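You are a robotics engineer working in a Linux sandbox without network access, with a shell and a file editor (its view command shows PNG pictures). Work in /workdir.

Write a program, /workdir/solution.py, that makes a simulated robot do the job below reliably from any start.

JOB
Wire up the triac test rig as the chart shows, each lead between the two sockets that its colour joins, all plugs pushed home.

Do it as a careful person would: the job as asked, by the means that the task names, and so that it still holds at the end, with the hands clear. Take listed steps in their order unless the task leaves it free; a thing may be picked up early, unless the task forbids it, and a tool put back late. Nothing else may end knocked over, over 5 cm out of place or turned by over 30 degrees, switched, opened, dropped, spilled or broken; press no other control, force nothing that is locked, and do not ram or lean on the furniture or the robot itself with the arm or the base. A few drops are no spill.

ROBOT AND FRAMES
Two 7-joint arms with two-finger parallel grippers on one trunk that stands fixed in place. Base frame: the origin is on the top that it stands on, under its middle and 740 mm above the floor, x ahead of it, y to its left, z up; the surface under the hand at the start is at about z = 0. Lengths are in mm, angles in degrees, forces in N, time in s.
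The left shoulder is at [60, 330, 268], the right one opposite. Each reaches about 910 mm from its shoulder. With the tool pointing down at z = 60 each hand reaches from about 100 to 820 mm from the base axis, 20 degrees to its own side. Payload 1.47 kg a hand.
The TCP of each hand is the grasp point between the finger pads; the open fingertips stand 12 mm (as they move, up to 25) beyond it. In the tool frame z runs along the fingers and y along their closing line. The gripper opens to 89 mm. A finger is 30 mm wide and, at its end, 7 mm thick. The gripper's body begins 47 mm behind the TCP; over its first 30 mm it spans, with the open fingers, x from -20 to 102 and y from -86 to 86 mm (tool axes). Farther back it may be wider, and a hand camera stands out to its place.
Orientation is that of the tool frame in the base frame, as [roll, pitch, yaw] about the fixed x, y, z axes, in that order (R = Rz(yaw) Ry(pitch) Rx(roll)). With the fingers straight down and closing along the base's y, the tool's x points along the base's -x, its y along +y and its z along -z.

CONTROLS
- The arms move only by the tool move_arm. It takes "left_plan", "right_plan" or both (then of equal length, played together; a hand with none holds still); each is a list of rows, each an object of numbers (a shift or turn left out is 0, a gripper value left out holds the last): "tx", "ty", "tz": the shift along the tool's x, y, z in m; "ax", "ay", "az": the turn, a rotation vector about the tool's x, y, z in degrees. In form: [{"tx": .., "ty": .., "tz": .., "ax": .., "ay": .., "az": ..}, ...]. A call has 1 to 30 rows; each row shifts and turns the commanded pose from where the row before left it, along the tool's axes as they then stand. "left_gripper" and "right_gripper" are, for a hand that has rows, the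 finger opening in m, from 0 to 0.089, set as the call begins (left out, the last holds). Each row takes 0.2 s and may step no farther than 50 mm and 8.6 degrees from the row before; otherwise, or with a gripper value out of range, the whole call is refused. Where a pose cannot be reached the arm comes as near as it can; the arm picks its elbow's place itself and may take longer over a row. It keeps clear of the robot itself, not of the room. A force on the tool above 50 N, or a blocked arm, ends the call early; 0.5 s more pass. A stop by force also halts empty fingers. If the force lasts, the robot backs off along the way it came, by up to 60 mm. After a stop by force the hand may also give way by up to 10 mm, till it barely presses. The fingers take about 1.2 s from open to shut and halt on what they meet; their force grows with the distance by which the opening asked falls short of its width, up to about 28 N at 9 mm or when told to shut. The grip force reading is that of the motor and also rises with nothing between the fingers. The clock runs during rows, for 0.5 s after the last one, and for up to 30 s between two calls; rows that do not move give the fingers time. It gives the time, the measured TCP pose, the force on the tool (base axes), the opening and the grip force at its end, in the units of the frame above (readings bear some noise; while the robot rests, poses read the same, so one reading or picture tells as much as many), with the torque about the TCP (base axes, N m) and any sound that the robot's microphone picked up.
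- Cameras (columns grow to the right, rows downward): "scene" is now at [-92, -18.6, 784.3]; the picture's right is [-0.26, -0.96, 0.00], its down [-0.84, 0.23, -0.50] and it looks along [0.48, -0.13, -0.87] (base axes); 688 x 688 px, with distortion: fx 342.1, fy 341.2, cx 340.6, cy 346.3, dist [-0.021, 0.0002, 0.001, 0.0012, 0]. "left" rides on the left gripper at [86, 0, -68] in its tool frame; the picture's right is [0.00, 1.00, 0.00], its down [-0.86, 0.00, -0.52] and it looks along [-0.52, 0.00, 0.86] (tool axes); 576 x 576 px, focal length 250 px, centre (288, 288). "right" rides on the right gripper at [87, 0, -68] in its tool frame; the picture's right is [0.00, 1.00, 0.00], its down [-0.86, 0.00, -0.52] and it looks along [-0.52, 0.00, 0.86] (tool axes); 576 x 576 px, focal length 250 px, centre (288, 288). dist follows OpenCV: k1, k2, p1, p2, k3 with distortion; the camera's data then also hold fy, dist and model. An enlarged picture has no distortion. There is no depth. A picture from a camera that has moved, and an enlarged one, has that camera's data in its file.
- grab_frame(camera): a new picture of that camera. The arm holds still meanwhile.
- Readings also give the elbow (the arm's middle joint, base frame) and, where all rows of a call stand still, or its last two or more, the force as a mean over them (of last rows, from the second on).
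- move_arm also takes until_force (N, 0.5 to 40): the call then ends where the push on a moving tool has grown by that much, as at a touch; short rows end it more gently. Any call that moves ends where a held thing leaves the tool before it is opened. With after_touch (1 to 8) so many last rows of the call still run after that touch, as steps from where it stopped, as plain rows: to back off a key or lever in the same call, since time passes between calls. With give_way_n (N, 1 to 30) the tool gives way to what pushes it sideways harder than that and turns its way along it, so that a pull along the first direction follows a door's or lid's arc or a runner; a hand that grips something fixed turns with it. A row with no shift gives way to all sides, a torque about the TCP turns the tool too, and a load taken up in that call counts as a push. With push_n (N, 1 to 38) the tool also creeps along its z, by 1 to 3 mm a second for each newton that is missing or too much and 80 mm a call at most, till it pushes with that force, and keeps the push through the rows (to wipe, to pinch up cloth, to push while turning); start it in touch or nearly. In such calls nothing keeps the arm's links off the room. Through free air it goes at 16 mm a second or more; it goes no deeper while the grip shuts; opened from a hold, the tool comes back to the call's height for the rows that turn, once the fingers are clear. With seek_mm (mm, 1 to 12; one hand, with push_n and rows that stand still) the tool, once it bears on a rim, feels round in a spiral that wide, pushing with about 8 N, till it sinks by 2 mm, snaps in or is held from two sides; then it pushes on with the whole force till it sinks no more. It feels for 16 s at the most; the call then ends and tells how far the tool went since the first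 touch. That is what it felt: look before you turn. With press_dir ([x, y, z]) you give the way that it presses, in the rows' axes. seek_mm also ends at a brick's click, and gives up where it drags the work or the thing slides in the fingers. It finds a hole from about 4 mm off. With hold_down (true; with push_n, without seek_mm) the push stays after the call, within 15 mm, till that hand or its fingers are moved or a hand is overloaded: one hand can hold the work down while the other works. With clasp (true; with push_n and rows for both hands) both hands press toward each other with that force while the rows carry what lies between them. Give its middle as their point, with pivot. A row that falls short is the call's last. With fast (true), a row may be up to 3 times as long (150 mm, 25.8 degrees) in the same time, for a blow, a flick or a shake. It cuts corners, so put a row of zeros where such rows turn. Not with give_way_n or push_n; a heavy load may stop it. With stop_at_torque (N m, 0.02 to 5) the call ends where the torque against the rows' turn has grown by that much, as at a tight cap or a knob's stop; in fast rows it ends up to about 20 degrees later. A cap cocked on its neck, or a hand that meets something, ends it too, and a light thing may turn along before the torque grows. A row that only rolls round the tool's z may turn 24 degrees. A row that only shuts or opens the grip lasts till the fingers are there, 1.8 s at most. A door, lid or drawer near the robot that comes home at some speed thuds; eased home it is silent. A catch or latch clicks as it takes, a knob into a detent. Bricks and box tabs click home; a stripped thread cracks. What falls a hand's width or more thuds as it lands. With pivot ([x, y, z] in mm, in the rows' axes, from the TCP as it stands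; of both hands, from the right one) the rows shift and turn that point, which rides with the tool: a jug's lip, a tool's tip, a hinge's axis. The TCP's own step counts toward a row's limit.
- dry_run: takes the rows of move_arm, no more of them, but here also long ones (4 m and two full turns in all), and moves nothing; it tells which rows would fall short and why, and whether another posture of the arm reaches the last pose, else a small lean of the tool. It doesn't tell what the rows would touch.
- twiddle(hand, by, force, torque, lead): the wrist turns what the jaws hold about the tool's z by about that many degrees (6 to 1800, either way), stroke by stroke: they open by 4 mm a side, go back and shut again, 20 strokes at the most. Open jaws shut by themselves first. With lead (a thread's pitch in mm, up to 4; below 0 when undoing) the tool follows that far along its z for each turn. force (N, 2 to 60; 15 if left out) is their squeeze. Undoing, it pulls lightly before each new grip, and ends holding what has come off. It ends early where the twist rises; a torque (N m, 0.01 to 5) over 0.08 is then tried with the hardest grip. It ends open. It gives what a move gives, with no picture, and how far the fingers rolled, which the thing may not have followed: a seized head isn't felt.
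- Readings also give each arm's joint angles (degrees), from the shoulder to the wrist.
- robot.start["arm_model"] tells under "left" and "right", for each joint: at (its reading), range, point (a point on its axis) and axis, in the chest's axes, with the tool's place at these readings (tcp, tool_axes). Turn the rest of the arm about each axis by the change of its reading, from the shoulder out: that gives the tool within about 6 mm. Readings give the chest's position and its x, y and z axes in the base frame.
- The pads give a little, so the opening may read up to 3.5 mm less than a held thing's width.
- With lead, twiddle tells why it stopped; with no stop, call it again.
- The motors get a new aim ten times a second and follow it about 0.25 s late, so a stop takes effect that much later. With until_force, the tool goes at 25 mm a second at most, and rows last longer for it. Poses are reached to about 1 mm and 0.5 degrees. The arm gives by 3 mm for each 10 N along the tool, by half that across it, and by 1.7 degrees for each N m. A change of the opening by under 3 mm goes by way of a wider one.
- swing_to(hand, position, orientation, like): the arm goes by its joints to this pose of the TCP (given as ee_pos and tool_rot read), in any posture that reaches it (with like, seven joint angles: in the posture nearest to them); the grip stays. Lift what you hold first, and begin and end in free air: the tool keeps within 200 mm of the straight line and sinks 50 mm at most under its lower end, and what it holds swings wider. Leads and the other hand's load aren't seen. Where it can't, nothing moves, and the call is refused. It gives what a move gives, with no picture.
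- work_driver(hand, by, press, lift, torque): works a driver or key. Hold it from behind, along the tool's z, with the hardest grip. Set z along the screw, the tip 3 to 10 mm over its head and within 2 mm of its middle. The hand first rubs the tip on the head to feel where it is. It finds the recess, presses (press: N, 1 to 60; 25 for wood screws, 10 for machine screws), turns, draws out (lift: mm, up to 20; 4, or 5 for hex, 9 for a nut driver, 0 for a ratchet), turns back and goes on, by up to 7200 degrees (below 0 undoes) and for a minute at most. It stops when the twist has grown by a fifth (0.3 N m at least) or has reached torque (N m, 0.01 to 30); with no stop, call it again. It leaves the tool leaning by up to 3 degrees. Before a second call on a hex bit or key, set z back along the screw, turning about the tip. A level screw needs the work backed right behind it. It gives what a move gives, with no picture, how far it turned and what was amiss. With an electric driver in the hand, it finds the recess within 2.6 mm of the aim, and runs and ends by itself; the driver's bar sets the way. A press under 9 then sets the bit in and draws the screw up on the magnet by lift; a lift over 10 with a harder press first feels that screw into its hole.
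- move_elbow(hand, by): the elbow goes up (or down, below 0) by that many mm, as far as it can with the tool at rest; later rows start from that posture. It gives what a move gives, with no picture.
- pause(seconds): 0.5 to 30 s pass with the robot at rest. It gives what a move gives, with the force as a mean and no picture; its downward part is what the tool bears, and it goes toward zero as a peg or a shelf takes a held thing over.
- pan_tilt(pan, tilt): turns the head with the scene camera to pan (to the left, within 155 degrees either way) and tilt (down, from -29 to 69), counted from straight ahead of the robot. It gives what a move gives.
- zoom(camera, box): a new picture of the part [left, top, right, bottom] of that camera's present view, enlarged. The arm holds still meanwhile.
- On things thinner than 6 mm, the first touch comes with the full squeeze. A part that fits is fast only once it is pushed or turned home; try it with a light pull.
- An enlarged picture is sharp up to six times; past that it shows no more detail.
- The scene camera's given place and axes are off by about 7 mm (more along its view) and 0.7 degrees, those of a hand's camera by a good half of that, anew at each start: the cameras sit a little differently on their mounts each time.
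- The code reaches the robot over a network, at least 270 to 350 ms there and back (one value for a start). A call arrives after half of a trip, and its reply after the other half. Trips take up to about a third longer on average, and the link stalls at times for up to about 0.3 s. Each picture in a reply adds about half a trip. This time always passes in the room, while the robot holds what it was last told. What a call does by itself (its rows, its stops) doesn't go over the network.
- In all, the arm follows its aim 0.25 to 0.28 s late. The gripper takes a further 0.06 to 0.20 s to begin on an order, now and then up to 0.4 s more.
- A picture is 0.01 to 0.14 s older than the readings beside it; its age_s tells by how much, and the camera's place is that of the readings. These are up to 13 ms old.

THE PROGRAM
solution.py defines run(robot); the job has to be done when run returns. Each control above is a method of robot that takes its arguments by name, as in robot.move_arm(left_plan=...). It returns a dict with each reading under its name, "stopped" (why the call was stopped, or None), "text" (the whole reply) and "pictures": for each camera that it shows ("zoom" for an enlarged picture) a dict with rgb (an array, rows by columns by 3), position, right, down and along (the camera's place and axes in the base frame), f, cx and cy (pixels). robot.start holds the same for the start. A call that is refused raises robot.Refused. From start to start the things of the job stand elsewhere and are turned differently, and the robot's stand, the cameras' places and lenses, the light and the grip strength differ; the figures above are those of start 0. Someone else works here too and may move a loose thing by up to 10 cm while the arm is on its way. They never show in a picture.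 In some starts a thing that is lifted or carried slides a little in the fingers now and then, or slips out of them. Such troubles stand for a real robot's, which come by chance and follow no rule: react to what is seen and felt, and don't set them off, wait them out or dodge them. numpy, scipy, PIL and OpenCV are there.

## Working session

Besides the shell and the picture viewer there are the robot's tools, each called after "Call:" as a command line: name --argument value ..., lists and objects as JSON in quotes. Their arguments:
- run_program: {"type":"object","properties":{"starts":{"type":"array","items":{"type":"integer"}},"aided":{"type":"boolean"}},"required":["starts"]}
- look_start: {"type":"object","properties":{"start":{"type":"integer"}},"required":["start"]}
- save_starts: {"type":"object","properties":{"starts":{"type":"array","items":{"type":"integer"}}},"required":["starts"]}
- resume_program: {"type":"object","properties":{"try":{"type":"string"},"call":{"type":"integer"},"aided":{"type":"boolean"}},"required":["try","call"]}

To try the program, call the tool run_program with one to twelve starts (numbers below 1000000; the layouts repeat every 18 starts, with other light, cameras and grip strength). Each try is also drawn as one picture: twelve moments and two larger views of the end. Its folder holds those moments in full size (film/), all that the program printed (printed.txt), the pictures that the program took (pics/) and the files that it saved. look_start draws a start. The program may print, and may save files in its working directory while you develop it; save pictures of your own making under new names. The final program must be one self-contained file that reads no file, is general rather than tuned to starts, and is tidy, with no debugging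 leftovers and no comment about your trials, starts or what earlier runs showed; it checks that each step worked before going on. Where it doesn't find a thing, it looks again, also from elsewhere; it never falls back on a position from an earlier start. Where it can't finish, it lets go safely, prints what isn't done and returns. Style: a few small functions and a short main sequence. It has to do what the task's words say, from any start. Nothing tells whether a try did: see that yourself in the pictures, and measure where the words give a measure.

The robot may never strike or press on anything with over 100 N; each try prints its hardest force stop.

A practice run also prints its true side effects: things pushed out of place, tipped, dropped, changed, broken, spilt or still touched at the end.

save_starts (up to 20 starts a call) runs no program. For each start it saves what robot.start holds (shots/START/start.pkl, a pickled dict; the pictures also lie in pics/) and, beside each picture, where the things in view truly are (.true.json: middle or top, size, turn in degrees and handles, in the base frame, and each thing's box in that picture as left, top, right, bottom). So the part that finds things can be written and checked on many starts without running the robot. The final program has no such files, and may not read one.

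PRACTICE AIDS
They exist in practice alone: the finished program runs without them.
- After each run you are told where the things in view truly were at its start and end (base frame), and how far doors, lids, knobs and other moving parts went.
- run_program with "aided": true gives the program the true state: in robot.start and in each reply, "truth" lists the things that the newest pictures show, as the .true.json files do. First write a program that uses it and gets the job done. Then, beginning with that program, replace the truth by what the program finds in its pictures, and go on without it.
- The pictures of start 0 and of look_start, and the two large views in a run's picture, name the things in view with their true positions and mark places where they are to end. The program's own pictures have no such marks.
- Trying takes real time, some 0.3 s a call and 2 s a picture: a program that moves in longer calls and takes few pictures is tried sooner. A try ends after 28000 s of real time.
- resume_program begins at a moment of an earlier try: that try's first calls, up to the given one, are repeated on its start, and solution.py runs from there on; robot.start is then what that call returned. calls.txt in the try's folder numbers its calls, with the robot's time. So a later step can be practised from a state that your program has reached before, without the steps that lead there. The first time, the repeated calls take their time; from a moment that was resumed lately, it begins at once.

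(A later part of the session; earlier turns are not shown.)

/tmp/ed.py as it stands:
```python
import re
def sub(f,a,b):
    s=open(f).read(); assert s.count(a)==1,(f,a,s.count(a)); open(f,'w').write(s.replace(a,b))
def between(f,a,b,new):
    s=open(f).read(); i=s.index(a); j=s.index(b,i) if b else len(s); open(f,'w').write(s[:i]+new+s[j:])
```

```bash
cd /workdir; cat src/h_plug.py src/i_main.py; cat dev/log.py dev/inj.py
```

```text
# ---------------------------------------------------------------- plugging in

SLANTS = (10, 0, 20, -10, 30, -20)
NARROW = 24.0
ABOVE = 245.0  # a tool height that is clear of the loops of the leads that are plugged in
PIN = 15.7     # how far above home a plug stands while its pin touches the panel
LANDINGS = 7 * Y, -13 * Y, 13 * Z, 13 * Y, -13 * Z  # where, in the plug's axes, the pin first touches down


def in_socket(number, heading):
    """The pose, on the rig, of a plug that is home."""
    return plug_pose(SOCKETS[number] + SHOULDER_X * Z, heading, 90)


def hand_heading(arm, slant):
    """The heading from a plug toward the hand that holds it: to the arm's own side, turned to the front by slant."""
    return (90 + slant) * -arm.mirror[1]


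def rise(cell, arms):
    """Take hands straight up, slowly. One that a cable holds back dips, steps aside and tries again."""
    starts = {arm: arm.pose for arm in arms}
    if cell.move({arm: [raised(arm.pose, ABOVE)] for arm in arms}, step=2.5, until_force=3):
        return
    for arm in arms:
        for force, aside in zip((3, 3, 3, 4, 6, 10, 20), cycle((0, 90, -90))):
            if arm.move(raised(arm.pose, ABOVE), step=2.5, until_force=force):
                break
            arm.move(raised(arm.pose, max(starts[arm].at[2], arm.height - 15)), step=8)
            arm.move(shifted(arm.pose, turn(Z, arm.outward + aside) @ [25, 0, 0]), step=3, until_force=force)


def slack_side(cell, colour):
    """Where a lead's slack is to fall, clear of the other sockets: 1 for the rig's back, -1 for its front."""
    return 1 if (SOCKETS[cell.wiring[colour], 0] > 0).all() else -1


def seats(cell, arm, number, toward):
    """The poses of a plug in a socket that leave the arm's hand room, the best first."""
    slants = sorted(SLANTS, key=lambda slant: 3 * SLANTS.index(slant) + cell.whim())
    plugs = [compose(cell.rig, in_socket(number, hand_heading(arm, slant * toward))) for slant in slants]
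    fixed = partial(gaps, boxes=cell.obstacles())
    return [plug for plug in plugs if hand_room(*arm.carrying(plug), NARROW, fixed) > 0.5]


def lowering(cell, seat, bow):
    """A plug's way to just over its socket. Its tail leans to the back at first, so that the slack falls there."""
    back, left, _ = cell.rig.axes.T
    return [shifted(orbited(seat, seat.at, left, bow * part), up * Z + bow / 5 * part * back)
            for part, up in ((1, 160), (1, 115), (0.3, 60), (0, 26))]


def ways_down(cell, arm, colour, bow):
    """Seats that the arm can get to, each with the tool's way: high over the rig and well to its side, down, and up."""
    numbers, toward = cell.wiring[colour], slack_side(cell, colour)
    apart = SOCKETS[numbers].mean(0) + [0, -105 * arm.mirror[1], 215]
    for seat in seats(cell, arm, numbers[arm is cell.right], toward):
        for slant in (-22, -8, 8):
            spread = compose(cell.rig, plug_pose(apart, hand_heading(arm, slant * toward), 90))
            way = arm.carrying(spread, *lowering(cell, seat, bow), seat)
            if arm.can_go(way + [raised(way[-1], ABOVE)]):
                yield seat, way
                break


def plan_lowering(cell, colour):
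    """Each plug's seat, and each tool's way to it."""
    for bow in (50, 30, 0) if slack_side(cell, colour) > 0 else (0,):
        for pair in product(*[islice(ways_down(cell, arm, colour, bow), 2) for arm in cell.arms]):
            ways = {arm: way for arm, (_, way) in zip(cell.arms, pair)}
            if cell.make_room(ways, NARROW):
                return [seat for seat, _ in pair], ways
    cell.arms[cell.setbacks % 2].ready = False
    raise Setback("the hands find no way to the sockets")


def over(arm, seat, height, aside=np.zeros(3)):
    """The tool's pose that has the held plug at a height above its seat, and to one side."""
    return compose(shifted(seat, height * Z + seat.axes @ aside), arm.hold)


def standing(arm, seat):
    return arm.plug.at[2] - seat.at[2]


def touch_down(arm, seat, aside):
    """Learn how far the pin stands out by touching the panel with it; from far aside, sweep cables off the socket."""
    arm.move(over(arm, seat, PIN + 9, aside))
    arm.move(over(arm, seat, PIN - 14, aside), step=4, until_force=3)
    arm.hold = shifted(arm.hold, (PIN - standing(arm, seat)) * X)
    if length(aside) > 10:
        arm.move(*[over(arm, seat, PIN + 1.2, part * aside) for part in (1, -0.85)], step=3, until_force=4)
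    arm.move(shifted(arm.pose, 3 * Z), over(arm, seat, PIN + 3))


def pull_up(arm):
    arm.move(shifted(arm.pose, 26 * Z), step=4, give_way_n=2, until_force=30)
    arm.relax()


def push_home(cell, arm, seat):
    """Push a plug into its socket, and tell whether it has snapped in and sits down on the panel."""
    for aside in LANDINGS:
        touch_down(arm, seat, aside)
        latched = cell.latched
        arm.move(over(arm, seat, -2), step=4, until_force=3)
        if standing(arm, seat) > PIN - 1.7:
            arm.press(2, 9, seek_mm=8)
        arm.press(8, 22, give_way_n=2)
        if not arm.holds():
            return False
        if cell.latched > latched and -2 < standing(arm, seat) < 0.9:
            return True
        pull_up(arm)
    return False


def draw_out(cell, arms):
    for arm in arms:
        pull_up(arm)
    rise(cell, arms)


def plug_in(cell, colour):
    """Push both plugs home; the hands let go only when both are."""
    pair, ways = plan_lowering(cell, colour)
    cell.move({arm: way[:1] for arm, way in ways.items()}, step=25)
    if track_rig(cell):
        raise Setback("the rig has moved")
    try:
        if not cell.move({arm: way[1:-1] for arm, way in ways.items()}, step=10, until_force=6):
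            raise Setback("the hands meet something on their way down")
        for arm, seat in zip(cell.arms, pair):
            arm.ready = push_home(cell, arm, seat)
            if not arm.ready:
                raise Setback("a plug does not go home")
    except Setback:
        draw_out(cell, [arm for arm in cell.arms if arm.holds()])
        raise
    for number, seat in zip(cell.wiring[colour], pair):
        cell.plugged[number] = compose(inverse(cell.rig), seat)
    let_go(cell, cell.arms, NARROW)
    rise(cell, cell.arms)


def withdraw(cell, arm):
    """Open a hand and take it away from the table, the rig or the hanging lead."""
    with suppress(Setback):
        let_go(cell, [arm], max(NARROW if arm.height < 150 else WIDE, arm.read("opening") + 10 * arm.holds()))
        if arm.height < 150:
            rise(cell, [arm])
        elif length(arm.pose.at - MEETING) < 130:
            arm.move(backed(arm.pose, 90), step=20)


# ---------------------------------------------------------------- checking and mending

HIGH_HOLD = shifted(UPRIGHT, -4 * X)


def grip_standing(cell, arm, number):
    """Come down on a socket that is taken to have a plug in it, close the fingers and tell whether it has."""
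    plug = compose(cell.rig, cell.plugged[number])
    arm.other.rest()
    arm.grip(NARROW)
    for angle in sorted((0, 15, -15, 90, -90), key=lambda angle: abs(angle) / 8 + cell.whim()):
        grasp = orbited(compose(plug, HIGH_HOLD), plug.at, Z, angle)
        postures = list(arm.entries([raised(grasp, ABOVE + 20), grasp], NARROW))
        if postures:
            break
    arm.swing(postures)
    arm.move(grasp, step=4, until_force=5)
    if length(arm.pose.at - grasp.at) > 8:
        raise Setback("the fingers met something on their way to the plug")
    arm.grip(0)
    return arm.read("opening") > 9


def press_again(cell, arm, number):
    """Press on the plug in a socket; false if the fingers find that there is none."""
    there = True
    with suppress(Setback):
        there = grip_standing(cell, arm, number)
        if there:
            arm.press(8, 22, give_way_n=2)
    withdraw(cell, arm)
    return there


def unplug(cell, colour):
    """Take a lead that has come out at one end by its other end, to begin anew."""
    arm, number = next(pair for pair in zip(cell.arms, cell.wiring[colour]) if pair[1] in cell.plugged)
    there = grip_standing(cell, arm, number)
    del cell.plugged[number]
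    if not there:
        raise Setback("the fingers closed on nothing")
    arm.hold, arm.ready = HIGH_HOLD, False
    draw_out(cell, [arm])


def views_of_rig(cell):
    """Slanting views of the rig from its front left and its front right."""
    rest(cell)
    track_rig(cell)
    views, spot = [], cell.rig.at + 15 * Z
    for arm, yaws in zip(cell.arms, ((-30, -15, 0), (30, 15, 0))):
        with suppress(Setback):
            arm.reach(looking(spot, 310, yaws, (-35, -25, -15)))
            views.append(arm.snap(spot, 120))
            arm.rest()
    return views


def presence(views, colour, spot):
    """How well the best of the views shows a plug of that colour standing on a spot."""
    patches = [sheet(spot + 10 * Z, Z, unit(np.cross(spot - view.at, Z)), (8, 3), 1.0) for view in views]
    return max(view.like(colour, patch).mean() for view, patch in zip(views, patches))


def check_plugs(cell):
    """A plug that is not seen, when one was heard to come out, is out; on one of these signs alone it is felt for."""
    views = views_of_rig(cell)
    plugs = [(presence(views, colour, cell.on_rig(SOCKETS[number])), arm, number) for colour in COLOURS
             for arm, number in zip(cell.arms, cell.wiring[colour]) if number in cell.plugged]
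    for seen, arm, number in sorted(plugs, key=first_item):
        signs = seen < 0.15, cell.latched < len(cell.plugged)
        if all(signs) or (any(signs) and not press_again(cell, arm, number)):
            del cell.plugged[number]
    if cell.latched < len(cell.plugged):
        print("A plug was heard to come out, but none is found loose.")
    cell.latched = len(cell.plugged)


# ---------------------------------------------------------------- the job

TROUBLES = Setback, ValueError, ArithmeticError, cv2.error
TRIES, TURNS = 7, 4  # setbacks before a lead is laid aside; times that a lead is taken in hand


def survey(cell):
    """Learn where the wall, the rig, the chart and the leads are, and adjust the hands' cameras."""
    first = cell.robot.start["pictures"]["right"]
    cell.wall = find_wall(View(first)) + 10
    let_go(cell, cell.arms, OPEN)
    for _ in range(3):
        rest(cell)
        find_rig_and_chart(cell)
        adjust_camera(cell, cell.left)
        for spot in stations(cell)[3:6]:
            glance(cell, spot)
        adjust_camera(cell, cell.right)
        cell.wall = find_wall(View(first, cell.right.camera_fix)) + 4
        glance(cell, stations(cell)[0])
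        if not track_rig(cell):
            return


def advance(cell, colour):
    """Take the step that is next for a lead, going by how its ends are held."""
    holding = sorted((arm for arm in cell.arms if arm.hold), key=lambda arm: -arm.height)
    unready = [arm for arm in holding if not arm.ready]
    if not all(arm.holds() for arm in holding):
        raise Setback("a plug has slipped out of the fingers")
    if len(holding) == 1:
        catch(cell, holding[0].other, colour)
    elif unready:
        hand_over(cell, unready[0])
    elif holding:
        plug_in(cell, colour)
    elif len(cell.empty(colour)) == 2:
        pick_up(cell, colour)
    else:
        unplug(cell, colour)


def put_aside(cell):
    """Leave both hands empty, with the lead on the table."""
    for arm in sorted(cell.arms, key=lambda arm: arm.height):
        if arm.hold and not arm.other.hold:
            with suppress(Setback):
                lay_down(cell, arm)
        withdraw(cell, arm)


def wire_lead(cell, colour):
    """Work on a lead till it is plugged in; after too many setbacks, put it aside."""
    for cell.setbacks in range(TRIES):
        try:
            while cell.empty(colour):
                advance(cell, colour)
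            return
        except TROUBLES as why:
            print(f"The {colour} lead: {why}.")
            for arm in cell.arms:
                if not (arm.hold and arm.holds()):
                    withdraw(cell, arm)
    put_aside(cell)


def lead_order(cell):
    """By the right-hand socket, the back row first: so the fewest cables are in the hands' way."""
    return sorted(cell.wiring, key=lambda colour: cell.wiring[colour][1])


def wire_all(cell):
    """Wire lead after lead; one that has failed twice waits for the others. Check at the end, and on any doubt."""
    turns = Counter()
    while todo := [colour for colour in lead_order(cell) if cell.empty(colour) and turns[colour] < TURNS]:
        colour = min(todo, key=lambda colour: turns[colour] // 2)
        turns[colour] += 1
        wire_lead(cell, colour)
        if len(cell.plugged) == len(SOCKETS) or len(cell.plugged) > cell.latched:
            with suppress(*TROUBLES):
                check_plugs(cell)


def run(robot):
    cell = Cell(robot)
    try:
        survey(cell)
        wire_all(cell)
        rest(cell)
    except TROUBLES as why:
        print(f"Giving up: {why}.")
    undone = [colour for colour in COLOURS if not cell.wiring or cell.empty(colour)]
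    print(f"Not done: the {', '.join(undone)} lead." if undone else "All leads are plugged in.")


# ======== dev logging
import pickle, time, traceback, sys, io
np.set_printoptions(precision=1, suppress=True, linewidth=170)
_LOG = []; _N = [0]; _CELL = [None]
def log(*a):
    c = _CELL[0]
    line = '[%d %.0f] ' % (_N[0], c.reply['time_s'] if c else 0) + ' '.join(str(x) for x in a)
    with open('log.txt', 'a') as f: f.write(line + '\n')
_init = Cell.__init__
def _i(self, robot): _init(self, robot); _CELL[0] = self
Cell.__init__ = _i
_call = Cell.call
CAP = 2600
class Cap(BaseException): pass
_CTX = ['']
def _c(self, name, **kw):
    if self.reply['time_s'] > CAP: raise Cap('time cap')
    try: r = _call(self, name, **kw)
    except Setback as e:
        log('REFUSED', name, str(e)[:200]); raise
    finally: _N[0] += 1
    extra = [l for l in r['text'].split('\n') if 'heard' in l or 'first touch' in l or 'short' in l]
    if r['stopped'] or extra:
        who = sys._getframe(1)
        while who.f_code.co_name in ('play', 'move', 'press', '_pl', 'take_posture', 'swing_to', '<genexpr>', 'swing', 'reach'): who = who.f_back
        log('    @' + who.f_code.co_name, name[:5], {k: v for k, v in kw.items() if 'plan' not in k and k not in ('press_dir','like','orientation','position')}, str(r['stopped'])[11:50], [e[:230].replace('the left tool went since the first ','').replace('the right tool went since the first ','') for e in extra],
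            *[(a.side[0], a.pose.at.round(), a.read('wrist_force')) for a in self.arms if r['stopped'] and a.side + '_plan' in kw])
    return r
Cell.call = _c
def _state(name):
    c = _CELL[0]
    d = {k: getattr(c, k) for k in ('wall', 'wiring', 'latched')}
    d['plugged'] = {n: tuple(p) for n, p in c.plugged.items()}
    d['rig'], d['chart'], d['covered'] = tuple(c.rig), tuple(c.chart), np.packbits(c.covered)
    d['arms'] = {a.side: (a.camera_fix, a.white) for a in (c.left, c.right)}
    d['reply'] = {k: v for k, v in c.reply.items() if k not in ('pictures', 'arm_model')}
    pickle.dump(d, open('state_%04d_%s.pkl' % (_N[0], name), 'wb'))
_snap = Arm.snap
def _s(self, spot, half):
    v = _snap(self, spot, half); v.tag = '%04d' % _N[0]
    cv2.imwrite('v%s.png' % v.tag, v.picture['rgb'][..., ::-1])
    pickle.dump(({k: x for k, x in v.picture.items() if k != 'rgb'}, self.camera_fix, self.white, spot, _CELL[0].reply.get('truth')), open('v%s.pkl' % v.tag, 'wb'))
    return v
Arm.snap = _s
def _truth(colour, at):
    best = None
    for t in _CELL[0].reply.get('truth') or []:
        if t['name'] == colour + ' plug' and length(np.array(t['centre']) - at) < 15: best = t
    return best
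def _wrap(name, before=None, after=None):
    f = globals()[name]
    def g(*a, **k):
        if before: before(*a, **k)
        t = time.process_time(); r = f(*a, **k)
        if after: after(r, time.process_time() - t, *a, **k)
        return r
    globals()[name] = g
def _ps(p): return None if p is None else '%s h%.0f' % (p.at.round(), np.degrees(np.arctan2(*(p.axes[:, 0] if abs(p.axes[2, 0]) < .7 else p.axes[:, 2])[1::-1])) % 360)
def _err(colour, p):
    t = _truth(colour, p.at)
    return 'no truth' if t is None else 'err %s tilt %.0f/%s yaw %.0f/%.0f' % ((p.at + 4 * p.axes[:, 0] - t['centre']) @ p.axes, np.degrees(np.arccos(min(1, -p.axes[2, 0]))), t['tilt'], heading_of(p.axes[:, 1]) % 90, t['yaw'] % 90)
def _settled(r, dt, cell, colour, views, p):
    if r is None: return log('  settle none', colour, _ps(p), [v.tag for v in views])
    log('  plug', colour, _ps(r.pose), 'crowd %.2f exp %.2f' % (r.crowding, r.exposure), [v.tag for v in views], _err(colour, r.pose))
AIDED = lambda: 'truth' in _CELL[0].reply
def _inhand(arm, colour, tag):
    if AIDED(): arm.snap(arm.plug.at, 45)
    log('  INHAND', tag, arm.side, _err(colour, arm.plug), 'open', arm.read('opening'), arm.read('gripper_force'), 'F', arm.read('wrist_force'))
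_hv = Cell.head_view; _TAG = ['x']
def _h(c, spot, half):
    v = _hv(c, spot, half); cv2.imwrite('h%04d_%s.png' % (_N[0], _TAG[0]), v.picture['rgb'][..., ::-1]); _TAG[0] = 'x'; return v
Cell.head_view = _h
def _head(c, tag): _TAG[0] = tag; c.head_view(c.rig.at + 30 * Z, 220)
_COL = [None]
_wrap('settle', after=_settled)
_wrap('survey', after=lambda r, dt, c: (log('survey rig', c.rig.at, 'wall', c.wall, 'chart', c.chart.at, c.left.camera_fix, c.right.camera_fix, {k: [(round(float(h[0]), 2), *h[1].at[:2].round().tolist()) for h in v] for k, v in c.hints.items()}), _state('survey')))
_wrap('wire_lead', before=lambda c, colour: (log('LEAD', colour, sorted(c.plugged)), _COL.__setitem__(0, colour)))
_wrap('glance', before=lambda c, spot: log('  glance', spot))
_wrap('track_rig', after=lambda r, dt, c: r and log('RIGMOVED', c.drift.at, '%.1f' % heading_of(c.drift.axes[:, 0])))
_wrap('plan_pick', after=lambda r, dt, arm, picks: log('  PICK %.1fs' % dt, arm.side, len(picks), r and (_ps(r[0].plug), 'toolz', r[0].hold.axes[:, 2].round(2).tolist(), 'shift %.0f open %.0f' % ((r[0].hold.at + 25.5 * r[0].hold.axes[:, 2])[0], r[0].opening), 'q', r[1].round())))
_tk = take
def take(arm, colour, pick, q):
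    try: _tk(arm, colour, pick, q)
    finally: p, s = _SH[-1]; log('  gripped', arm.read('opening'), arm.read('gripper_force'), 'F', arm.read('wrist_force'), 'match', np.round(s, 2).tolist(), 'moved', p.at - pick.plug.at, _err(colour, p))
_om = Outline.match; _SH = [None]
def _omm(o, fit): _SH[0] = r = _om(o, fit); _SH.append((fit.pose, r)); return r
Outline.match = _omm
_fh = fit_hanging
def fit_hanging(views, colour, plug, rolls=(0,)):
    try: return _fh(views, colour, plug, rolls)
    finally: p, s = _SH[-1]; log('  hanging', _ps(p), np.round(s, 2).tolist(), [v.tag for v in views], _err(colour, p))
_wrap('catch', before=lambda c, arm, colour: log(' CATCH', arm.side), after=lambda r, dt, c, arm, colour: log('  caught pushed %.1f' % (arm.hold.at - UPRIGHT.at)[2], arm.read('opening')))
_wrap('plan_catch', after=lambda r, dt, c, arm, plug, angles: log('  plan %.1fs' % dt, r[0], _ps(r[1]), 'awk %.0f' % awkwardness(arm, r[1])))
_wrap('hand_over', before=lambda c, arm: log(' HANDOVER', arm.side))
_wrap('plug_in', before=lambda c, colour: (log(' PLUGIN'), _TAG.__setitem__(0, 'spread')))
_BOW = [0]
_wrap('lowering', before=lambda c, s, b: _BOW.__setitem__(0, b))
_wrap('plan_lowering', after=lambda r, dt, c, colour: log('  seats %.1fs' % dt, 'bow', _BOW[0], [_ps(p) for p in r[0]]))
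_mr = Cell.make_room
def _m(c, ways, opening=OPEN):
    q0 = [(a.joints, a.pose.at) for a in c.arms]; r = _mr(c, ways, opening)
    for a, (q, at) in zip(c.arms, q0):
        if length(a.joints - q) > 3: log('   swivel', a.side, (a.joints - q).round(), a.pose.at - at)
    return r
Cell.make_room = _m
_press = Arm.press; _SEAT = [None]
def _pr(self, rows, force, **o):
    b = self.plug.at - _SEAT[0].at if self.hold and _SEAT[0] else None; at = self.pose.at
    _press(self, rows, force, **o); log('    press', force, 'from', b, 'by', self.pose.at - at, 'F', self.read('wrist_force'))
Arm.press = _pr
_wrap('push_home', before=lambda c, arm, seat: (_SEAT.__setitem__(0, seat), arm is c.left and _head(c, 'over'), _inhand(arm, _COL[0], 'over')), after=lambda r, dt, c, arm, seat: log('  PUSH', r, arm.plug.at - seat.at, 'F', arm.read('wrist_force'), 'open', arm.read('opening')))
_wrap('draw_out', before=lambda c, arms: (log('  DRAWOUT'), _head(c, 'fail'), [a.snap(a.plug.at + 10 * -Z, 60) for a in arms]))
_wrap('unplug', before=lambda c, colour: log(' MEND', colour))
_wrap('press_again', before=lambda c, arm, n: log(' MEND press', n), after=lambda r, dt, *a: log('  there', r))
_wrap('pull_up', before=lambda arm: (log('  PULLUP', arm.side), arm.snap(arm.plug.at + 10 * -Z, 50), _head(arm.cell, 'pull')))
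_td = touch_down
def touch_down(arm, seat, aside):
    h = arm.hold.at; _td(arm, seat, aside); log('    touch', aside, 'pin out by %.1f' % (h - arm.hold.at)[0])
_wrap('wire_lead', after=lambda r, dt, c, colour: (log(' DONE', colour, c.latched, len(c.plugged)), _state('lead')))
_pre = presence; _PR = []
def presence(views, colour, spot):
    r = _pre(views, colour, spot); t = _truth(colour, spot + 10 * Z); _PR.append('%s %.2f|%s' % (colour[:3], r, t and round(t['centre'][2] - 58, 1))); return r
_wrap('put_aside', before=lambda c: log(' PUTASIDE'))
_wrap('check_plugs', before=lambda c: (_TAG.__setitem__(0, 'check'), _PR.clear()), after=lambda r, dt, c: log('CHECK', len(c.plugged), *_PR))
_print = print
def print(*a):
    e = sys.exc_info()[1]
    log('PRINT', *a, '' if e is None or isinstance(e, Setback) else 'Error ' + traceback.format_exc()[-700:]); (_print(*a) if a[0].startswith(('Not', 'All', 'Giv')) else None)
_run = run
def run(robot):
    try: _run(robot)
    except BaseException:
        log('CAP' if sys.exc_info()[0] is Cap else traceback.format_exc()[-1500:]); _print(traceback.format_exc()[-40:])

# ======== dev: injected troubles, to exercise the recovery paths
CAP = 3000
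_INJ = {}
def _plan(c):
    if 'plan' not in _INJ:
        r = np.random.default_rng(int(abs(c.robot.start['left_ee_pos'][0] * 10)) + SEED)
        cols = r.permutation(['yellow', 'blue', 'green', 'black', 'purple'])
        _INJ['plan'] = {(cols[0], 'hang'), (cols[1], r.choice(['spread', 'hand_over', 'over'])), (cols[2], r.choice(['pop', 'hoist', 'moved']))}
        log('INJECT plan', [(str(a), str(b)) for a, b in _INJ['plan']]); _INJ['r'] = r
    return _INJ['plan']
def _due(c, what):
    k = (_COL[0], what)
    if k in _plan(c): _plan(c).remove(k); log('INJECT', what, _COL[0]); return True
def _drop(arm):
    arm.grip(24); arm.play([{}] * 3); arm.grip(0); _head(arm.cell, 'drop')
_wrap('see_hanging', before=lambda c, arm, col, spot: _due(c, 'hang') and _drop(arm.other))
_wrap('hand_over', before=lambda c, arm: _due(c, 'hand_over') and _drop(c.arms[_INJ['r'].integers(2)]))
_wrap('hoist', after=lambda r, dt, c, arm: _due(c, 'hoist') and _drop(arm))
_wrap('track_rig', before=lambda c: c.left.ready and c.right.ready and _due(c, 'spread') and _drop(c.arms[_INJ['r'].integers(2)]))
_wrap('push_home', before=lambda c, arm, seat: _plan(c) and _INJ['r'].random() < .6 and _due(c, 'over') and _drop(arm))
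_tk2 = take
def take(arm, colour, pick, q):
    if _due(arm.cell, 'moved'): pick = pick._replace(plug=shifted(pick.plug, 40 * pick.plug.axes[:, 0]))
    _tk2(arm, colour, pick, q)
def _pop(r, dt, c, colour):
    if c.empty(colour) or not _due(c, 'pop'): return
    k = _INJ['r'].integers(2); arm = c.arms[k]
    with suppress(Setback):
        if grip_standing(c, arm, c.wiring[colour][k]): pull_up(arm); arm.move(shifted(arm.pose, 25 * Z))
    withdraw(c, arm); _head(c, 'pop')
_wrap('wire_lead', after=_pop)
SEED = 0
```

```bash
cd /workdir; cat dev/h.py dev/v.py dev/sum.sh; ls /tmp/ed.py; sed -n '/LEAD green/,/LEAD black/p' runs/026_start83/log.txt | cut -c1-260 | grep -v "hanging\|plan \|glance" | head -120
```

```text
# h.py run cols size start:callno ... (head pictures; callno 'e' = last)
import sys,cv2,numpy as np,glob,os
run=sys.argv[1]; cols=int(sys.argv[2]); size=int(sys.argv[3]); ims=[]
if os.path.exists('/tmp/a.png'): os.remove('/tmp/a.png')
for t in sys.argv[4:]:
    k,t=t.split(':'); fs=sorted(glob.glob(f'/workdir/runs/{run}_start{k}/h[0-9]*.png'))
    sel=[fs[-1]] if t=='e' else [f for f in fs if t in f.split('/')[-1]] if not t.isdigit() else [next((f for f in fs if int(f.split('/')[-1][1:5])>=int(t)),fs[-1])]
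    for f in sel:
        im=cv2.imread(f); n=im.shape[0]; im=cv2.resize(im[n//8:-n//8,n//8:-n//8],(size,size),interpolation=cv2.INTER_AREA); im=cv2.convertScaleAbs(im,alpha=1.3); cv2.putText(im,k+':'+f.split('/')[-1][1:-4],(4,18),0,.6,(0,0,255),2); ims.append(im)
while len(ims)%cols: ims.append(ims[0]*0)
cv2.imwrite('/tmp/a.png',np.vstack([np.hstack(ims[i:i+cols]) for i in range(0,len(ims),cols)]))
import sys,cv2,numpy as np,glob,os
run=sys.argv[1]; cols=int(sys.argv[2]); size=int(sys.argv[3]); ims=[]
if os.path.exists('/tmp/a.png'): os.remove('/tmp/a.png')
for t in sys.argv[4:]:
    r=run
    if ':' in t: r,t=t.split(':'); r=run.split('_')[0]+'_start'+r
    fs=sorted(glob.glob(f'/workdir/runs/{r}/v[0-9]*.png')); f=next((f for f in fs if int(f[-8:-4])>=int(t)),fs[-1])
    im=cv2.resize(cv2.imread(f),(size,size),interpolation=cv2.INTER_AREA); cv2.putText(im,r.split('t')[-1]+':'+str(int(f[-8:-4])),(4,18),0,.6,(0,0,255),2); ims.append(im)
while len(ims)%cols: ims.append(ims[0]*0)
cv2.imwrite('/tmp/a.png',np.vstack([np.hstack(ims[i:i+cols]) for i in range(0,len(ims),cols)]))
#!/bin/bash
# sum.sh run [starts]: setbacks and odd sounds
r=$1; shift; for d in $(ls -d /workdir/runs/${r}_start* | sort -V); do k=${d##*start}; if [ $# -gt 0 ] && [[ ! " $* " =~ " $k " ]]; then continue; fi; echo "== $k"; grep -E "LEAD|PRINT|pop|thud|PUSH False|Error|CAP|'until_force': (6|20)|REFUSED|MEND|MISSING|RIGMOVED|DRAWOUT|PUTASIDE|@rise" $d/log.txt | sed -E "s/ +/ /g; s/move_ //; s/PRINT The [a-z]+ lead: //; s/LEAD ([a-z]+) .*/\U\1/; s/REFUSED swing_to.*/refused/; s/^\[([0-9]+) [0-9]+\]/\1/; s/@rise.*/@rise/; /CHECK/{s/ [0-9]+:-?[0-9.]+\([^)]*\)//g; s/\([^)]*\)//g; s/CHECK [0-9.]+s//}; s/(@[a-z_]+) .*heard: ([a-z]+).*/\1 \2/" | cut -c1-80 | awk '{n=$1; $1=""; if ($0==p) c++; else {if (c) printf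 " x%d", c+1; c=0; printf "%s%s%s", (NR>1?"; ":""), n, $0}; p=$0} END {if (c) printf " x%d", c+1; print ""}'; done
/tmp/ed.py
[363 866] LEAD green [1, 2, 4, 5, 6, 8]
[372 885]   plug green [186.  21.   6.] h192 crowd 0.00 exp 1.00 ['0369', '0372'] err [-1.2 -0.6  0. ] tilt 90/90 yaw 12/12
[372 885]   plug green [194. -17.   6.] h193 crowd 0.00 exp 1.00 ['0369', '0372'] err [-1.9 -0.1  0. ] tilt 90/90 yaw 13/12
[372 885]   PICK 0.2s left 53 ('[186.  21.   6.] h192', 'toolz', [0.0, 0.0, -1.0], 'shift 0 open 26', 'q', array([ 74., -24.,  -6., 147.,  -3.,  57., -98.]))
[380 901]   gripped 12.0 26.9 F [-0.7 -1.7  0.6] match [0.94] moved [-0.4  0.1  0. ] err [-0.8 -0.7  0. ] tilt 90/90 yaw 12/12
[380 901]  CATCH right
[400 956]   caught pushed 0.0 11.7
[400 956]  HANDOVER left
[403 964]  CATCH left
[421 991]   caught pushed 0.0 12.0
[421 991]  PLUGIN
[421 991]   seats 0.7s bow 0 ['[306. -48.  62.] h78', '[ 303. -124.   62.] h278']
[427 1009]   INHAND over left err [ 3.4 -0.2 -0.9] tilt 0/0 yaw 78/78 open 12.0 26.6 F [ 0.   0.5 -0.5]
[429 1012]     @touch_down move_ {'until_force': 3} row 5 (left hand): the force on the too [] ('l', array([300., -40.,  98.]), array([-0.7,  0.1,  1.4]))
[430 1014]     touch [0. 7. 0.] pin out by -2.9
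[431 1016]     @push_home move_ {'until_force': 3} row 4 (left hand): the force on the too [] ('l', array([307., -42.,  94.]), array([-0.1, -0.1, -1.1]))
[432 1018]     @_pr move_ {'push_n': 22, 'give_way_n': 2}  ['heard: snap']
[433 1019]     press 22 from [-0.3 -0.5 11.1] by [  0.2   0.1 -11.4] F [-0.2 -0.3 -0.2]
[433 1019]   PUSH True [-0.2 -0.5 -0.2] F [-0.2 -0.3 -0.2] open 12.0
[435 1020]   INHAND over right err [0.3 0.3 1.4] tilt 0/0 yaw 8/8 open 11.7 27.1 F [-1.1  0.3  0.2]
[437 1024]     @touch_down move_ {'until_force': 3} row 4 (right hand): the force on the to [] ('r', array([ 311., -130.,  101.]), array([-1.6, -0.5,  1.6]))
[438 1025]     touch [0. 7. 0.] pin out by -0.3
[439 1027]     @push_home move_ {'until_force': 3} row 3 (right hand): the force on the to [] ('r', array([ 305., -132.,  100.]), array([ 0.2, -0.7,  0.8]))
[440 1031]     @_pr move_ {'push_n': 9, 'seek_mm': 8} row 2 (right hand): it sank and bears a ['touch: [-0.5, -1.4, -9.2]'] ('r', array([ 304., -134.,   90.]), array([0.5, 0.1, 0.5]))
[441 1032]     press 9 from [ 0.1 -0.6 14.5] by [-0.2 -1.4 -9.5] F [-1.1 -0.1 -0.2]
[443 1035]     press 22 from [-0.2 -2.   5.1] by [ 1.   0.  -1.7] F [-0.1  0.5  1.6]
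[443 1035]   PULLUP right
[450 1045]     @touch_down move_ {'until_force': 3} row 4 (right hand): the force on the to [] ('r', array([ 291., -133.,  101.]), array([-0.2,  0.1,  1.4]))
[452 1050]     touch [ -0. -13.  -0.] pin out by -0.1
[453 1051]     @push_home move_ {'until_force': 3} row 3 (right hand): the force on the to [] ('r', array([ 304., -132.,   99.]), array([-0.2, -0.4,  1.1]))
[454 1054]     @_pr move_ {'push_n': 9, 'seek_mm': 8} row 2 (right hand): it sank and bears a ['touch: [-0.1, -0.3, -5.3]'] ('r', array([ 305., -133.,   89.]), array([ 0. , -0.4,  0.5]))
[455 1055]     press 9 from [-0.3 -0.5 14.1] by [ 0.4 -1.  -9.7] F [-1.1  0.3  0.6]
[456 1058]     @_pr move_ {'push_n': 22, 'give_way_n': 2}  ['heard: snap']
[457 1059]     press 22 from [ 0.2 -1.5  4.4] by [ 0.  -0.6 -3.2] F [-0.7  0.3  2.4]
[457 1059]   PULLUP right
[461 1064]     @pull_up move_ {'give_way_n': 2, 'until_force': 30}  ['heard: pop']
[464 1068]     @touch_down move_ {'until_force': 3} row 4 (right hand): the force on the to [] ('r', array([ 306., -144.,  100.]), array([-1. ,  0.4,  0.5]))
[466 1073]     touch [ 0.  0. 13.] pin out by -0.2
[467 1074]     @push_home move_ {'until_force': 3} row 3 (right hand): the force on the to [] ('r', array([ 305., -131.,  100.]), array([0.2, 0.5, 1. ]))
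[468 1078]     @_pr move_ {'push_n': 9, 'seek_mm': 8} row 2 (right hand): it sank and bears a ['touch: [0.7, -1.3, -9.5]'] ('r', array([ 306., -133.,   90.]), array([0. , 0.4, 1.1]))
[469 1079]     press 9 from [ 0.1  0.4 15.2] by [  1.   -1.7 -10.2] F [ 0.3 -0.2 -0.1]
[471 1082]     press 22 from [ 0.6 -1.4  5. ] by [ 0.4 -1.2 -3.2] F [ 0.  -0.3  0.2]
[471 1082]   PULLUP right
[478 1091]     @touch_down move_ {'until_force': 3} row 4 (right hand): the force on the to [] ('r', array([ 318., -130.,  100.]), array([-0.5, -0.1,  0.4]))
[480 1096]     touch [ 0. 13.  0.] pin out by -0.4
[481 1098]     @push_home move_ {'until_force': 3} row 3 (right hand): the force on the to [] ('r', array([ 304., -132.,   99.]), array([ 0.4, -1.2,  1.4]))
[482 1117]     @_pr move_ {'push_n': 9, 'seek_mm': 8}  ['touch: [-1.1, -1.2, -2.8]']
[483 1118]     press 9 from [-0.1 -0.5 14.5] by [ -0.9  -2.1 -10.8] F [ 0.1 -0.3  0.3]
[485 1121]     press 22 from [-0.7 -2.8  3.6] by [ 1.1 -0.7 -2.4] F [0.  1.4 1.1]
[485 1121]   PULLUP right
[492 1130]     @touch_down move_ {'until_force': 3} row 5 (right hand): the force on the to [] ('r', array([ 303., -118.,  100.]), array([0.6, 0.5, 1. ]))
[494 1135]     touch [ -0.  -0. -13.] pin out by -0.3
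[495 1137]     @push_home move_ {'until_force': 3} row 3 (right hand): the force on the to [] ('r', array([ 306., -132.,   99.]), array([ 0.2, -0.8,  1.7]))
[496 1142]     @_pr move_ {'push_n': 9, 'seek_mm': 8} row 2 (right hand): it sank and bears a ['touch: [-1.1, -2.5, -9.3]'] ('r', array([ 304., -135.,   90.]), array([0. , 0.3, 0.8]))
[497 1143]     press 9 from [ 1.2 -0.7 15.3] by [-1.1 -2.5 -9.6] F [-0.1  0.6  0.7]
[499 1146]     press 22 from [ 0.1 -3.1  5.7] by [ 0.4 -0.4 -2.5] F [-0.6  0.8  1.4]
[499 1146]   PULLUP right
[504 1153]   PUSH False [ 0.1 -3.3 28.9] F [ 0.7  0.7 -0.3] open 11.7
[504 1153]   DRAWOUT
[509 1156]   PULLUP left
[513 1162]     @pull_up move_ {'give_way_n': 2, 'until_force': 30}  ['heard: pop']
[514 1163]   PULLUP right
[521 1182] PRINT The green lead: a plug does not go home. 
[521 1182]  HANDOVER right
[524 1190]  CATCH right
[537 1212]    swivel right [ 20.   5. -14.   1. -10.  -9.   7.] [-0.2  0.  -0.1]
[545 1224]   caught pushed 0.0 11.9
[545 1224]  PLUGIN
[545 1224]   seats 0.6s bow 0 ['[306. -48.  62.] h88', '[ 303. -124.   62.] h278']
[551 1241]   INHAND over left err [ 0.3 -0.4 -0.1] tilt 0/1 yaw 88/88 open 12.0 26.8 F [0.3 0.1 0.7]
[553 1245]     @touch_down move_ {'until_force': 3} row 4 (left hand): the force on the too [] ('l', array([299., -41.,  98.]), array([ 0.8, -0.2,  0.9]))
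[554 1246]     touch [0. 7. 0.] pin out by 0.1
[555 1248]     @push_home move_ {'until_force': 3} row 5 (left hand): the force on the too [] ('l', array([306., -41.,  94.]), array([ 0.9,  0.9, -0.7]))
[556 1250]     @_pr move_ {'push_n': 22, 'give_way_n': 2}  ['heard: snap']
[557 1252]     press 22 from [-0.1 -0.4 10.9] by [ -0.2   0.2 -11.3] F [ 0.3 -0.6  1.1]
[557 1252]   PUSH True [-0.3 -0.2 -0.4] F [ 0.3 -0.6  1.1] open 12.0
[559 1253]   INHAND over right err [ 0.6 -0.1 -1. ] tilt 0/0 yaw 8/9 open 11.9 27.1 F [-0.2 -0.7 -0.3]
[561 1256]     @touch_down move_ {'until_force': 3} row 4 (right hand): the force on the to [] ('r', array([ 312., -131.,  101.]), array([-0.5, -0.8,  1.1]))
[562 1258]     touch [0. 7. 0.] pin out by -0.5
[563 1259]     @push_home move_ {'until_force': 3} row 4 (right hand): the force on the to [] ('r', array([ 304., -131.,   98.]), array([ 0.2, -1.2, -0.9]))
[565 1263]     press 22 from [-0.2  0.5 12.6] by [  0.7  -0.5 -10.4] F [0.6 0.2 1. ]
[565 1263]   PULLUP right
[572 1272]     @touch_down move_ {'until_force': 3} row 4 (right hand): the force on the to [] ('r', array([ 292., -134.,  100.]), array([-0.8, -0.3,  1.4]))
[573 1274]     @touch_down move_ {'until_force': 4} row 9 (right hand): the force on the to [] ('r', array([ 308., -130.,  103.]), array([ 0.1, -0.4,  3.2]))
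[574 1276]     touch [ -0. -13.  -0.] pin out by -0.3
[575 1277]     @push_home move_ {'until_force': 3} row 3 (right hand): the force on the to [] ('r', array([ 304., -132.,   99.]), array([1.1, 0.1, 0.5]))
[576 1287]     @_pr move_ {'push_n': 9, 'seek_mm': 8} row 2 (right hand): it sank and bears a ['touch: [-1.0, 2.0, -1.5]'] ('r', array([ 304., -129.,   89.]), array([1.2, 0.2, 0.2]))
[577 1288]     press 9 from [-0.5 -0.1 14.5] by [-0.5  2.4 -9.9] F [ 0.1  0.1 -0.1]
[579 1292]     press 22 from [-0.7  2.1  4.5] by [ 0.2 -0.4 -2.1] F [-0.2 -0.2  2. ]
[579 1292]   PULLUP right
[586 1301]     @touch_down move_ {'until_force': 3} row 5 (right hand): the force on the to [] ('r', array([ 307., -145.,  100.]), array([0.3, 0.3, 2. ]))
[588 1306]     touch [ 0.  0. 13.] pin out by -0.2
[589 1307]     @push_home move_ {'until_force': 3} row 3 (right hand): the force on the to [] ('r', array([ 305., -131.,   99.]), array([-0.6,  1.5,  0.7]))
[590 1311]     @_pr move_ {'push_n': 9, 'seek_mm': 8} row 2 (right hand): it sank and bears a ['touch: [-0.7, 0.8, -9.3]'] ('r', array([ 305., -130.,   89.]), array([-0.3,  0.7,  0.2]))
[591 1312]     press 9 from [ 0.5  1.  14.3] by [-0.5  0.5 -9.5] F [ 0.7 -0.5  0.8]
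[592 1314]     @_pr move_ {'push_n': 22, 'give_way_n': 2}  ['heard: snap']
[593 1315]     press 22 from [-0.1  1.6  4.9] by [ 0.5 -1.1 -3.6] F [-0.3  0.4  2.3]
[593 1315]   PULLUP right
[597 1320]     @pull_up move_ {'give_way_n': 2, 'until_force': 30}  ['heard: pop']
[600 1324]     @touch_down move_ {'until_force': 3} row 4 (right hand): the force on the to [] ('r', array([ 317., -130.,  100.]), array([-0.6, -0.3,  1.8]))
[602 1329]     touch [ 0. 13.  0.] pin out by -0.1
[603 1331]     @push_home move_ {'until_force': 3} row 3 (right hand): the force on the to [] ('r', array([ 304., -131.,   99.]), array([-1.2, -0.5,  0.3]))
[604 1341]     @_pr move_ {'push_n': 9, 'seek_mm': 8} row 2 (right hand): it sank and bears a ['touch: [0.0, -3.1, -2.3]'] ('r', array([ 304., -133.,   88.]), array([0.3, 0.5, 0.3]))
[605 1342]     press 9 from [-0.2  0.8 14.4] by [ -0.4  -2.4 -10.2] F [-0.3 -1.   0.4]
[607 1345]     press 22 from [-0.6 -0.6  4.5] by [ 0.8 -0.8 -2. ] F [-0.4  1.3  1.5]
[607 1345]   PULLUP right
[614 1354]     @touch_down move_ {'until_force': 3} row 4 (right hand): the force on the to [] ('r', array([ 303., -119.,  102.]), array([ 0.2, -0.5,  4. ]))
[616 1359]     touch [ -0.  -0. -13.] pin out by 1.8
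[617 1361]     @push_home move_ {'until_force': 3} row 5 (right hand): the force on the to [] ('r', array([ 304., -131.,   95.]), array([-1. ,  0. , -1.2]))
[619 1365]     press 22 from [-0.2  0.5  9.1] by [ 1.  -0.3 -8.6] F [-0.1 -0.6  1.4]
[619 1365]   PULLUP right
[624 1371]   PUSH False [ 0.4  0.8 26.1] F [-0.2 -0.9 -0.4] open 11.9
[624 1371]   DRAWOUT
[629 1374]   PULLUP left
[633 1380]     @pull_up move_ {'give_way_n': 2, 'until_force': 30}  ['heard: pop']
[634 1381]   PULLUP right
[641 1400] PRINT The green lead: a plug does not go home. 
[641 1400]  HANDOVER right
[644 1409]  CATCH right
[664 1441]   caught pushed 0.0 12.3
```

```bash
cd /workdir; sed -n '/^\[664 /,/LEAD black/p' runs/026_start83/log.txt | cut -c1-220 | grep -v "hanging\|plan \|glance" | head -60; grep CHECK runs/026_start83/log.txt; python dev/v.py 026_start83 4 400 444 458 472 486 566 580 594 608
```

```text
[664 1441]   caught pushed 0.0 12.3
[664 1441]  PLUGIN
[664 1441]   seats 0.6s bow 0 ['[306. -48.  62.] h68', '[ 303. -124.   62.] h268']
[670 1458]   INHAND over left err [ 1.1  0.  -0.1] tilt 0/0 yaw 68/68 open 12.0 26.9 F [-0.2  0.4 -0.5]
[672 1462]     @touch_down move_ {'until_force': 3} row 4 (left hand): the force on the too [] ('l', array([302., -38.,  98.]), array([-0.2,  0.4,  1.2]))
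[673 1463]     touch [0. 7. 0.] pin out by -0.1
[674 1465]     @push_home move_ {'until_force': 3} row 5 (left hand): the force on the too [] ('l', array([308., -42.,  92.]), array([ 1.1, -0.4, -3.4]))
[675 1467]     @_pr move_ {'push_n': 22, 'give_way_n': 2}  ['heard: snap']
[676 1468]     press 22 from [-0.6 -0.4  9.8] by [  0.4   0.2 -10.2] F [0.  0.1 0.1]
[676 1468]   PUSH True [-0.3 -0.3 -0.4] F [0.  0.1 0.1] open 12.0
[678 1469]   INHAND over right err [-0.7  0.5  0.9] tilt 0/0 yaw 88/89 open 12.3 25.9 F [ 0.8 -0.1 -0.1]
[680 1473]     @touch_down move_ {'until_force': 3} row 4 (right hand): the force on the to [] ('r', array([ 310., -132.,  102.]), array([-0.8, -0.9,  0.4]))
[681 1474]     touch [0. 7. 0.] pin out by 1.0
[682 1476]     @push_home move_ {'until_force': 3} row 3 (right hand): the force on the to [] ('r', array([ 304., -131.,  102.]), array([-0.7, -0.6,  0.9]))
[683 1480]     @_pr move_ {'push_n': 9, 'seek_mm': 8} row 2 (right hand): it sank and bears a ['touch: [-0.4, -1.1, -9.2]'] ('r', array([ 304., -133.,   92.]), array([ 0.6, -0.4,  0.1]))
[684 1481]     press 9 from [ 0.7  0.2 15.2] by [-0.2 -1.4 -9.8] F [-0.8 -0.6  0.1]
[686 1484]     press 22 from [ 0.2 -1.4  5.3] by [ 0.2 -0.5 -3.3] F [-1.  -0.4  1.9]
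[686 1484]   PULLUP right
[693 1494]     @touch_down move_ {'until_force': 3} row 4 (right hand): the force on the to [] ('r', array([ 291., -131.,  102.]), array([-0.6, -1.1,  2. ]))
[695 1499]     touch [ -0. -13.  -0.] pin out by -0.1
[696 1500]     @push_home move_ {'until_force': 3} row 4 (right hand): the force on the to [] ('r', array([ 303., -133.,   99.]), array([-0.8, -3. , -0.8]))
[698 1504]     press 22 from [-0.2 -1.2 12.7] by [  0.1  -0.7 -10. ] F [-2.6 -0.4  3.3]
[698 1504]   PULLUP right
[705 1513]     @touch_down move_ {'until_force': 3} row 4 (right hand): the force on the to [] ('r', array([ 303., -144.,  102.]), array([-0.8, -1.1,  0.9]))
[707 1518]     touch [ 0.  0. 13.] pin out by 0.0
[708 1519]     @push_home move_ {'until_force': 3} row 3 (right hand): the force on the to [] ('r', array([ 304., -132.,  101.]), array([ 0.3, -0.5, -0.1]))
[709 1528]     @_pr move_ {'push_n': 9, 'seek_mm': 8} row 2 (right hand): it sank and bears a ['touch: [-1.9, -2.7, -2.6]'] ('r', array([ 301., -136.,   90.]), array([-0.2,  0. ,  0.4]))
[710 1530]     press 9 from [ 0.2 -0.7 14.6] by [ -2.2  -3.3 -11.1] F [ 0.1  0.2 -0.3]
[711 1532]     @_pr move_ {'push_n': 22, 'give_way_n': 2}  ['heard: snap']
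[712 1533]     press 22 from [-1.4 -3.2  3.7] by [ 1.  -0.2 -4.4] F [0.5 0.5 0.5]
[712 1533]   PUSH True [-0.5 -3.2 -0.6] F [0.5 0.5 0.5] open 12.3
[716 1551]  DONE green 8 8
[716 1551] LEAD black [1, 2, 4, 5, 6, 7, 8, 9]
[1093 2462] CHECK 12 red 1.00|0.0 red 1.00|0.0 yel 1.00|0.0 yel 1.00|0.0 gre 1.00|0.0 gre 0.88|2.0 blu 1.00|0.0 blu 1.00|0.0 pur 1.00|None pur 1.00|None bla 1.00|0.0 bla 1.00|0.0
```

View /tmp/a.png

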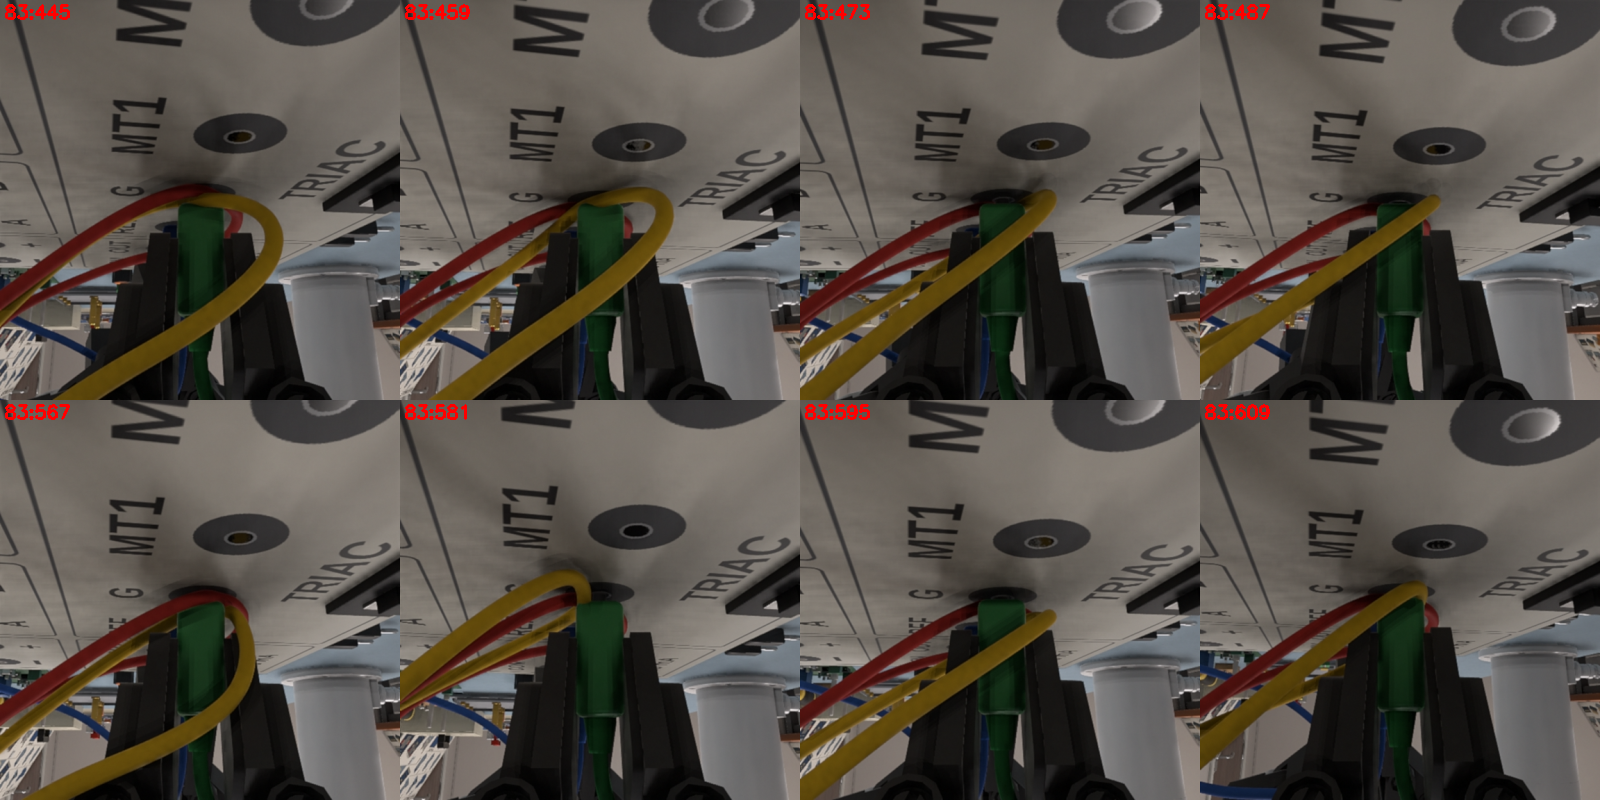

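```bash
cd /workdir; ls runs/026_start83/h*.png | sed 's/.*\///' | tr '\n' ' '; python dev/h.py 026 4 400 83:110 83:125 83:141 83:250 83:262 83:278 83:364 83:e
```

```text
h0004_x.png h0042_x.png h0044_x.png h0116_spread.png h0118_over.png h0143_x.png h0164_drop.png h0175_x.png h0251_spread.png h0253_over.png h0280_x.png h0337_spread.png h0339_over.png h0366_x.png h0423_spread.png h0425_over.png h0446_pull.png h0460_pull.png h0474_pull.png h0488_pull.png h0502_pull.png h0505_fail.png h0512_pull.png h0517_pull.png h0547_spread.png h0549_over.png h0568_pull.png h0582_pull.png h0596_pull.png h0610_pull.png h0622_pull.png h0625_fail.png h0632_pull.png h0637_pull.png h0666_spread.png h0668_over.png h0689_pull.png h0701_pull.png h0719_x.png h0779_drop.png h0780_x.png h0782_over.png h0791_fail.png h0796_pull.png h0841_spread.png h0843_over.png h0870_x.png h0889_drop.png h0902_x.png h0986_x.png h1056_spread.png h1058_over.png h1085_check.png 
```

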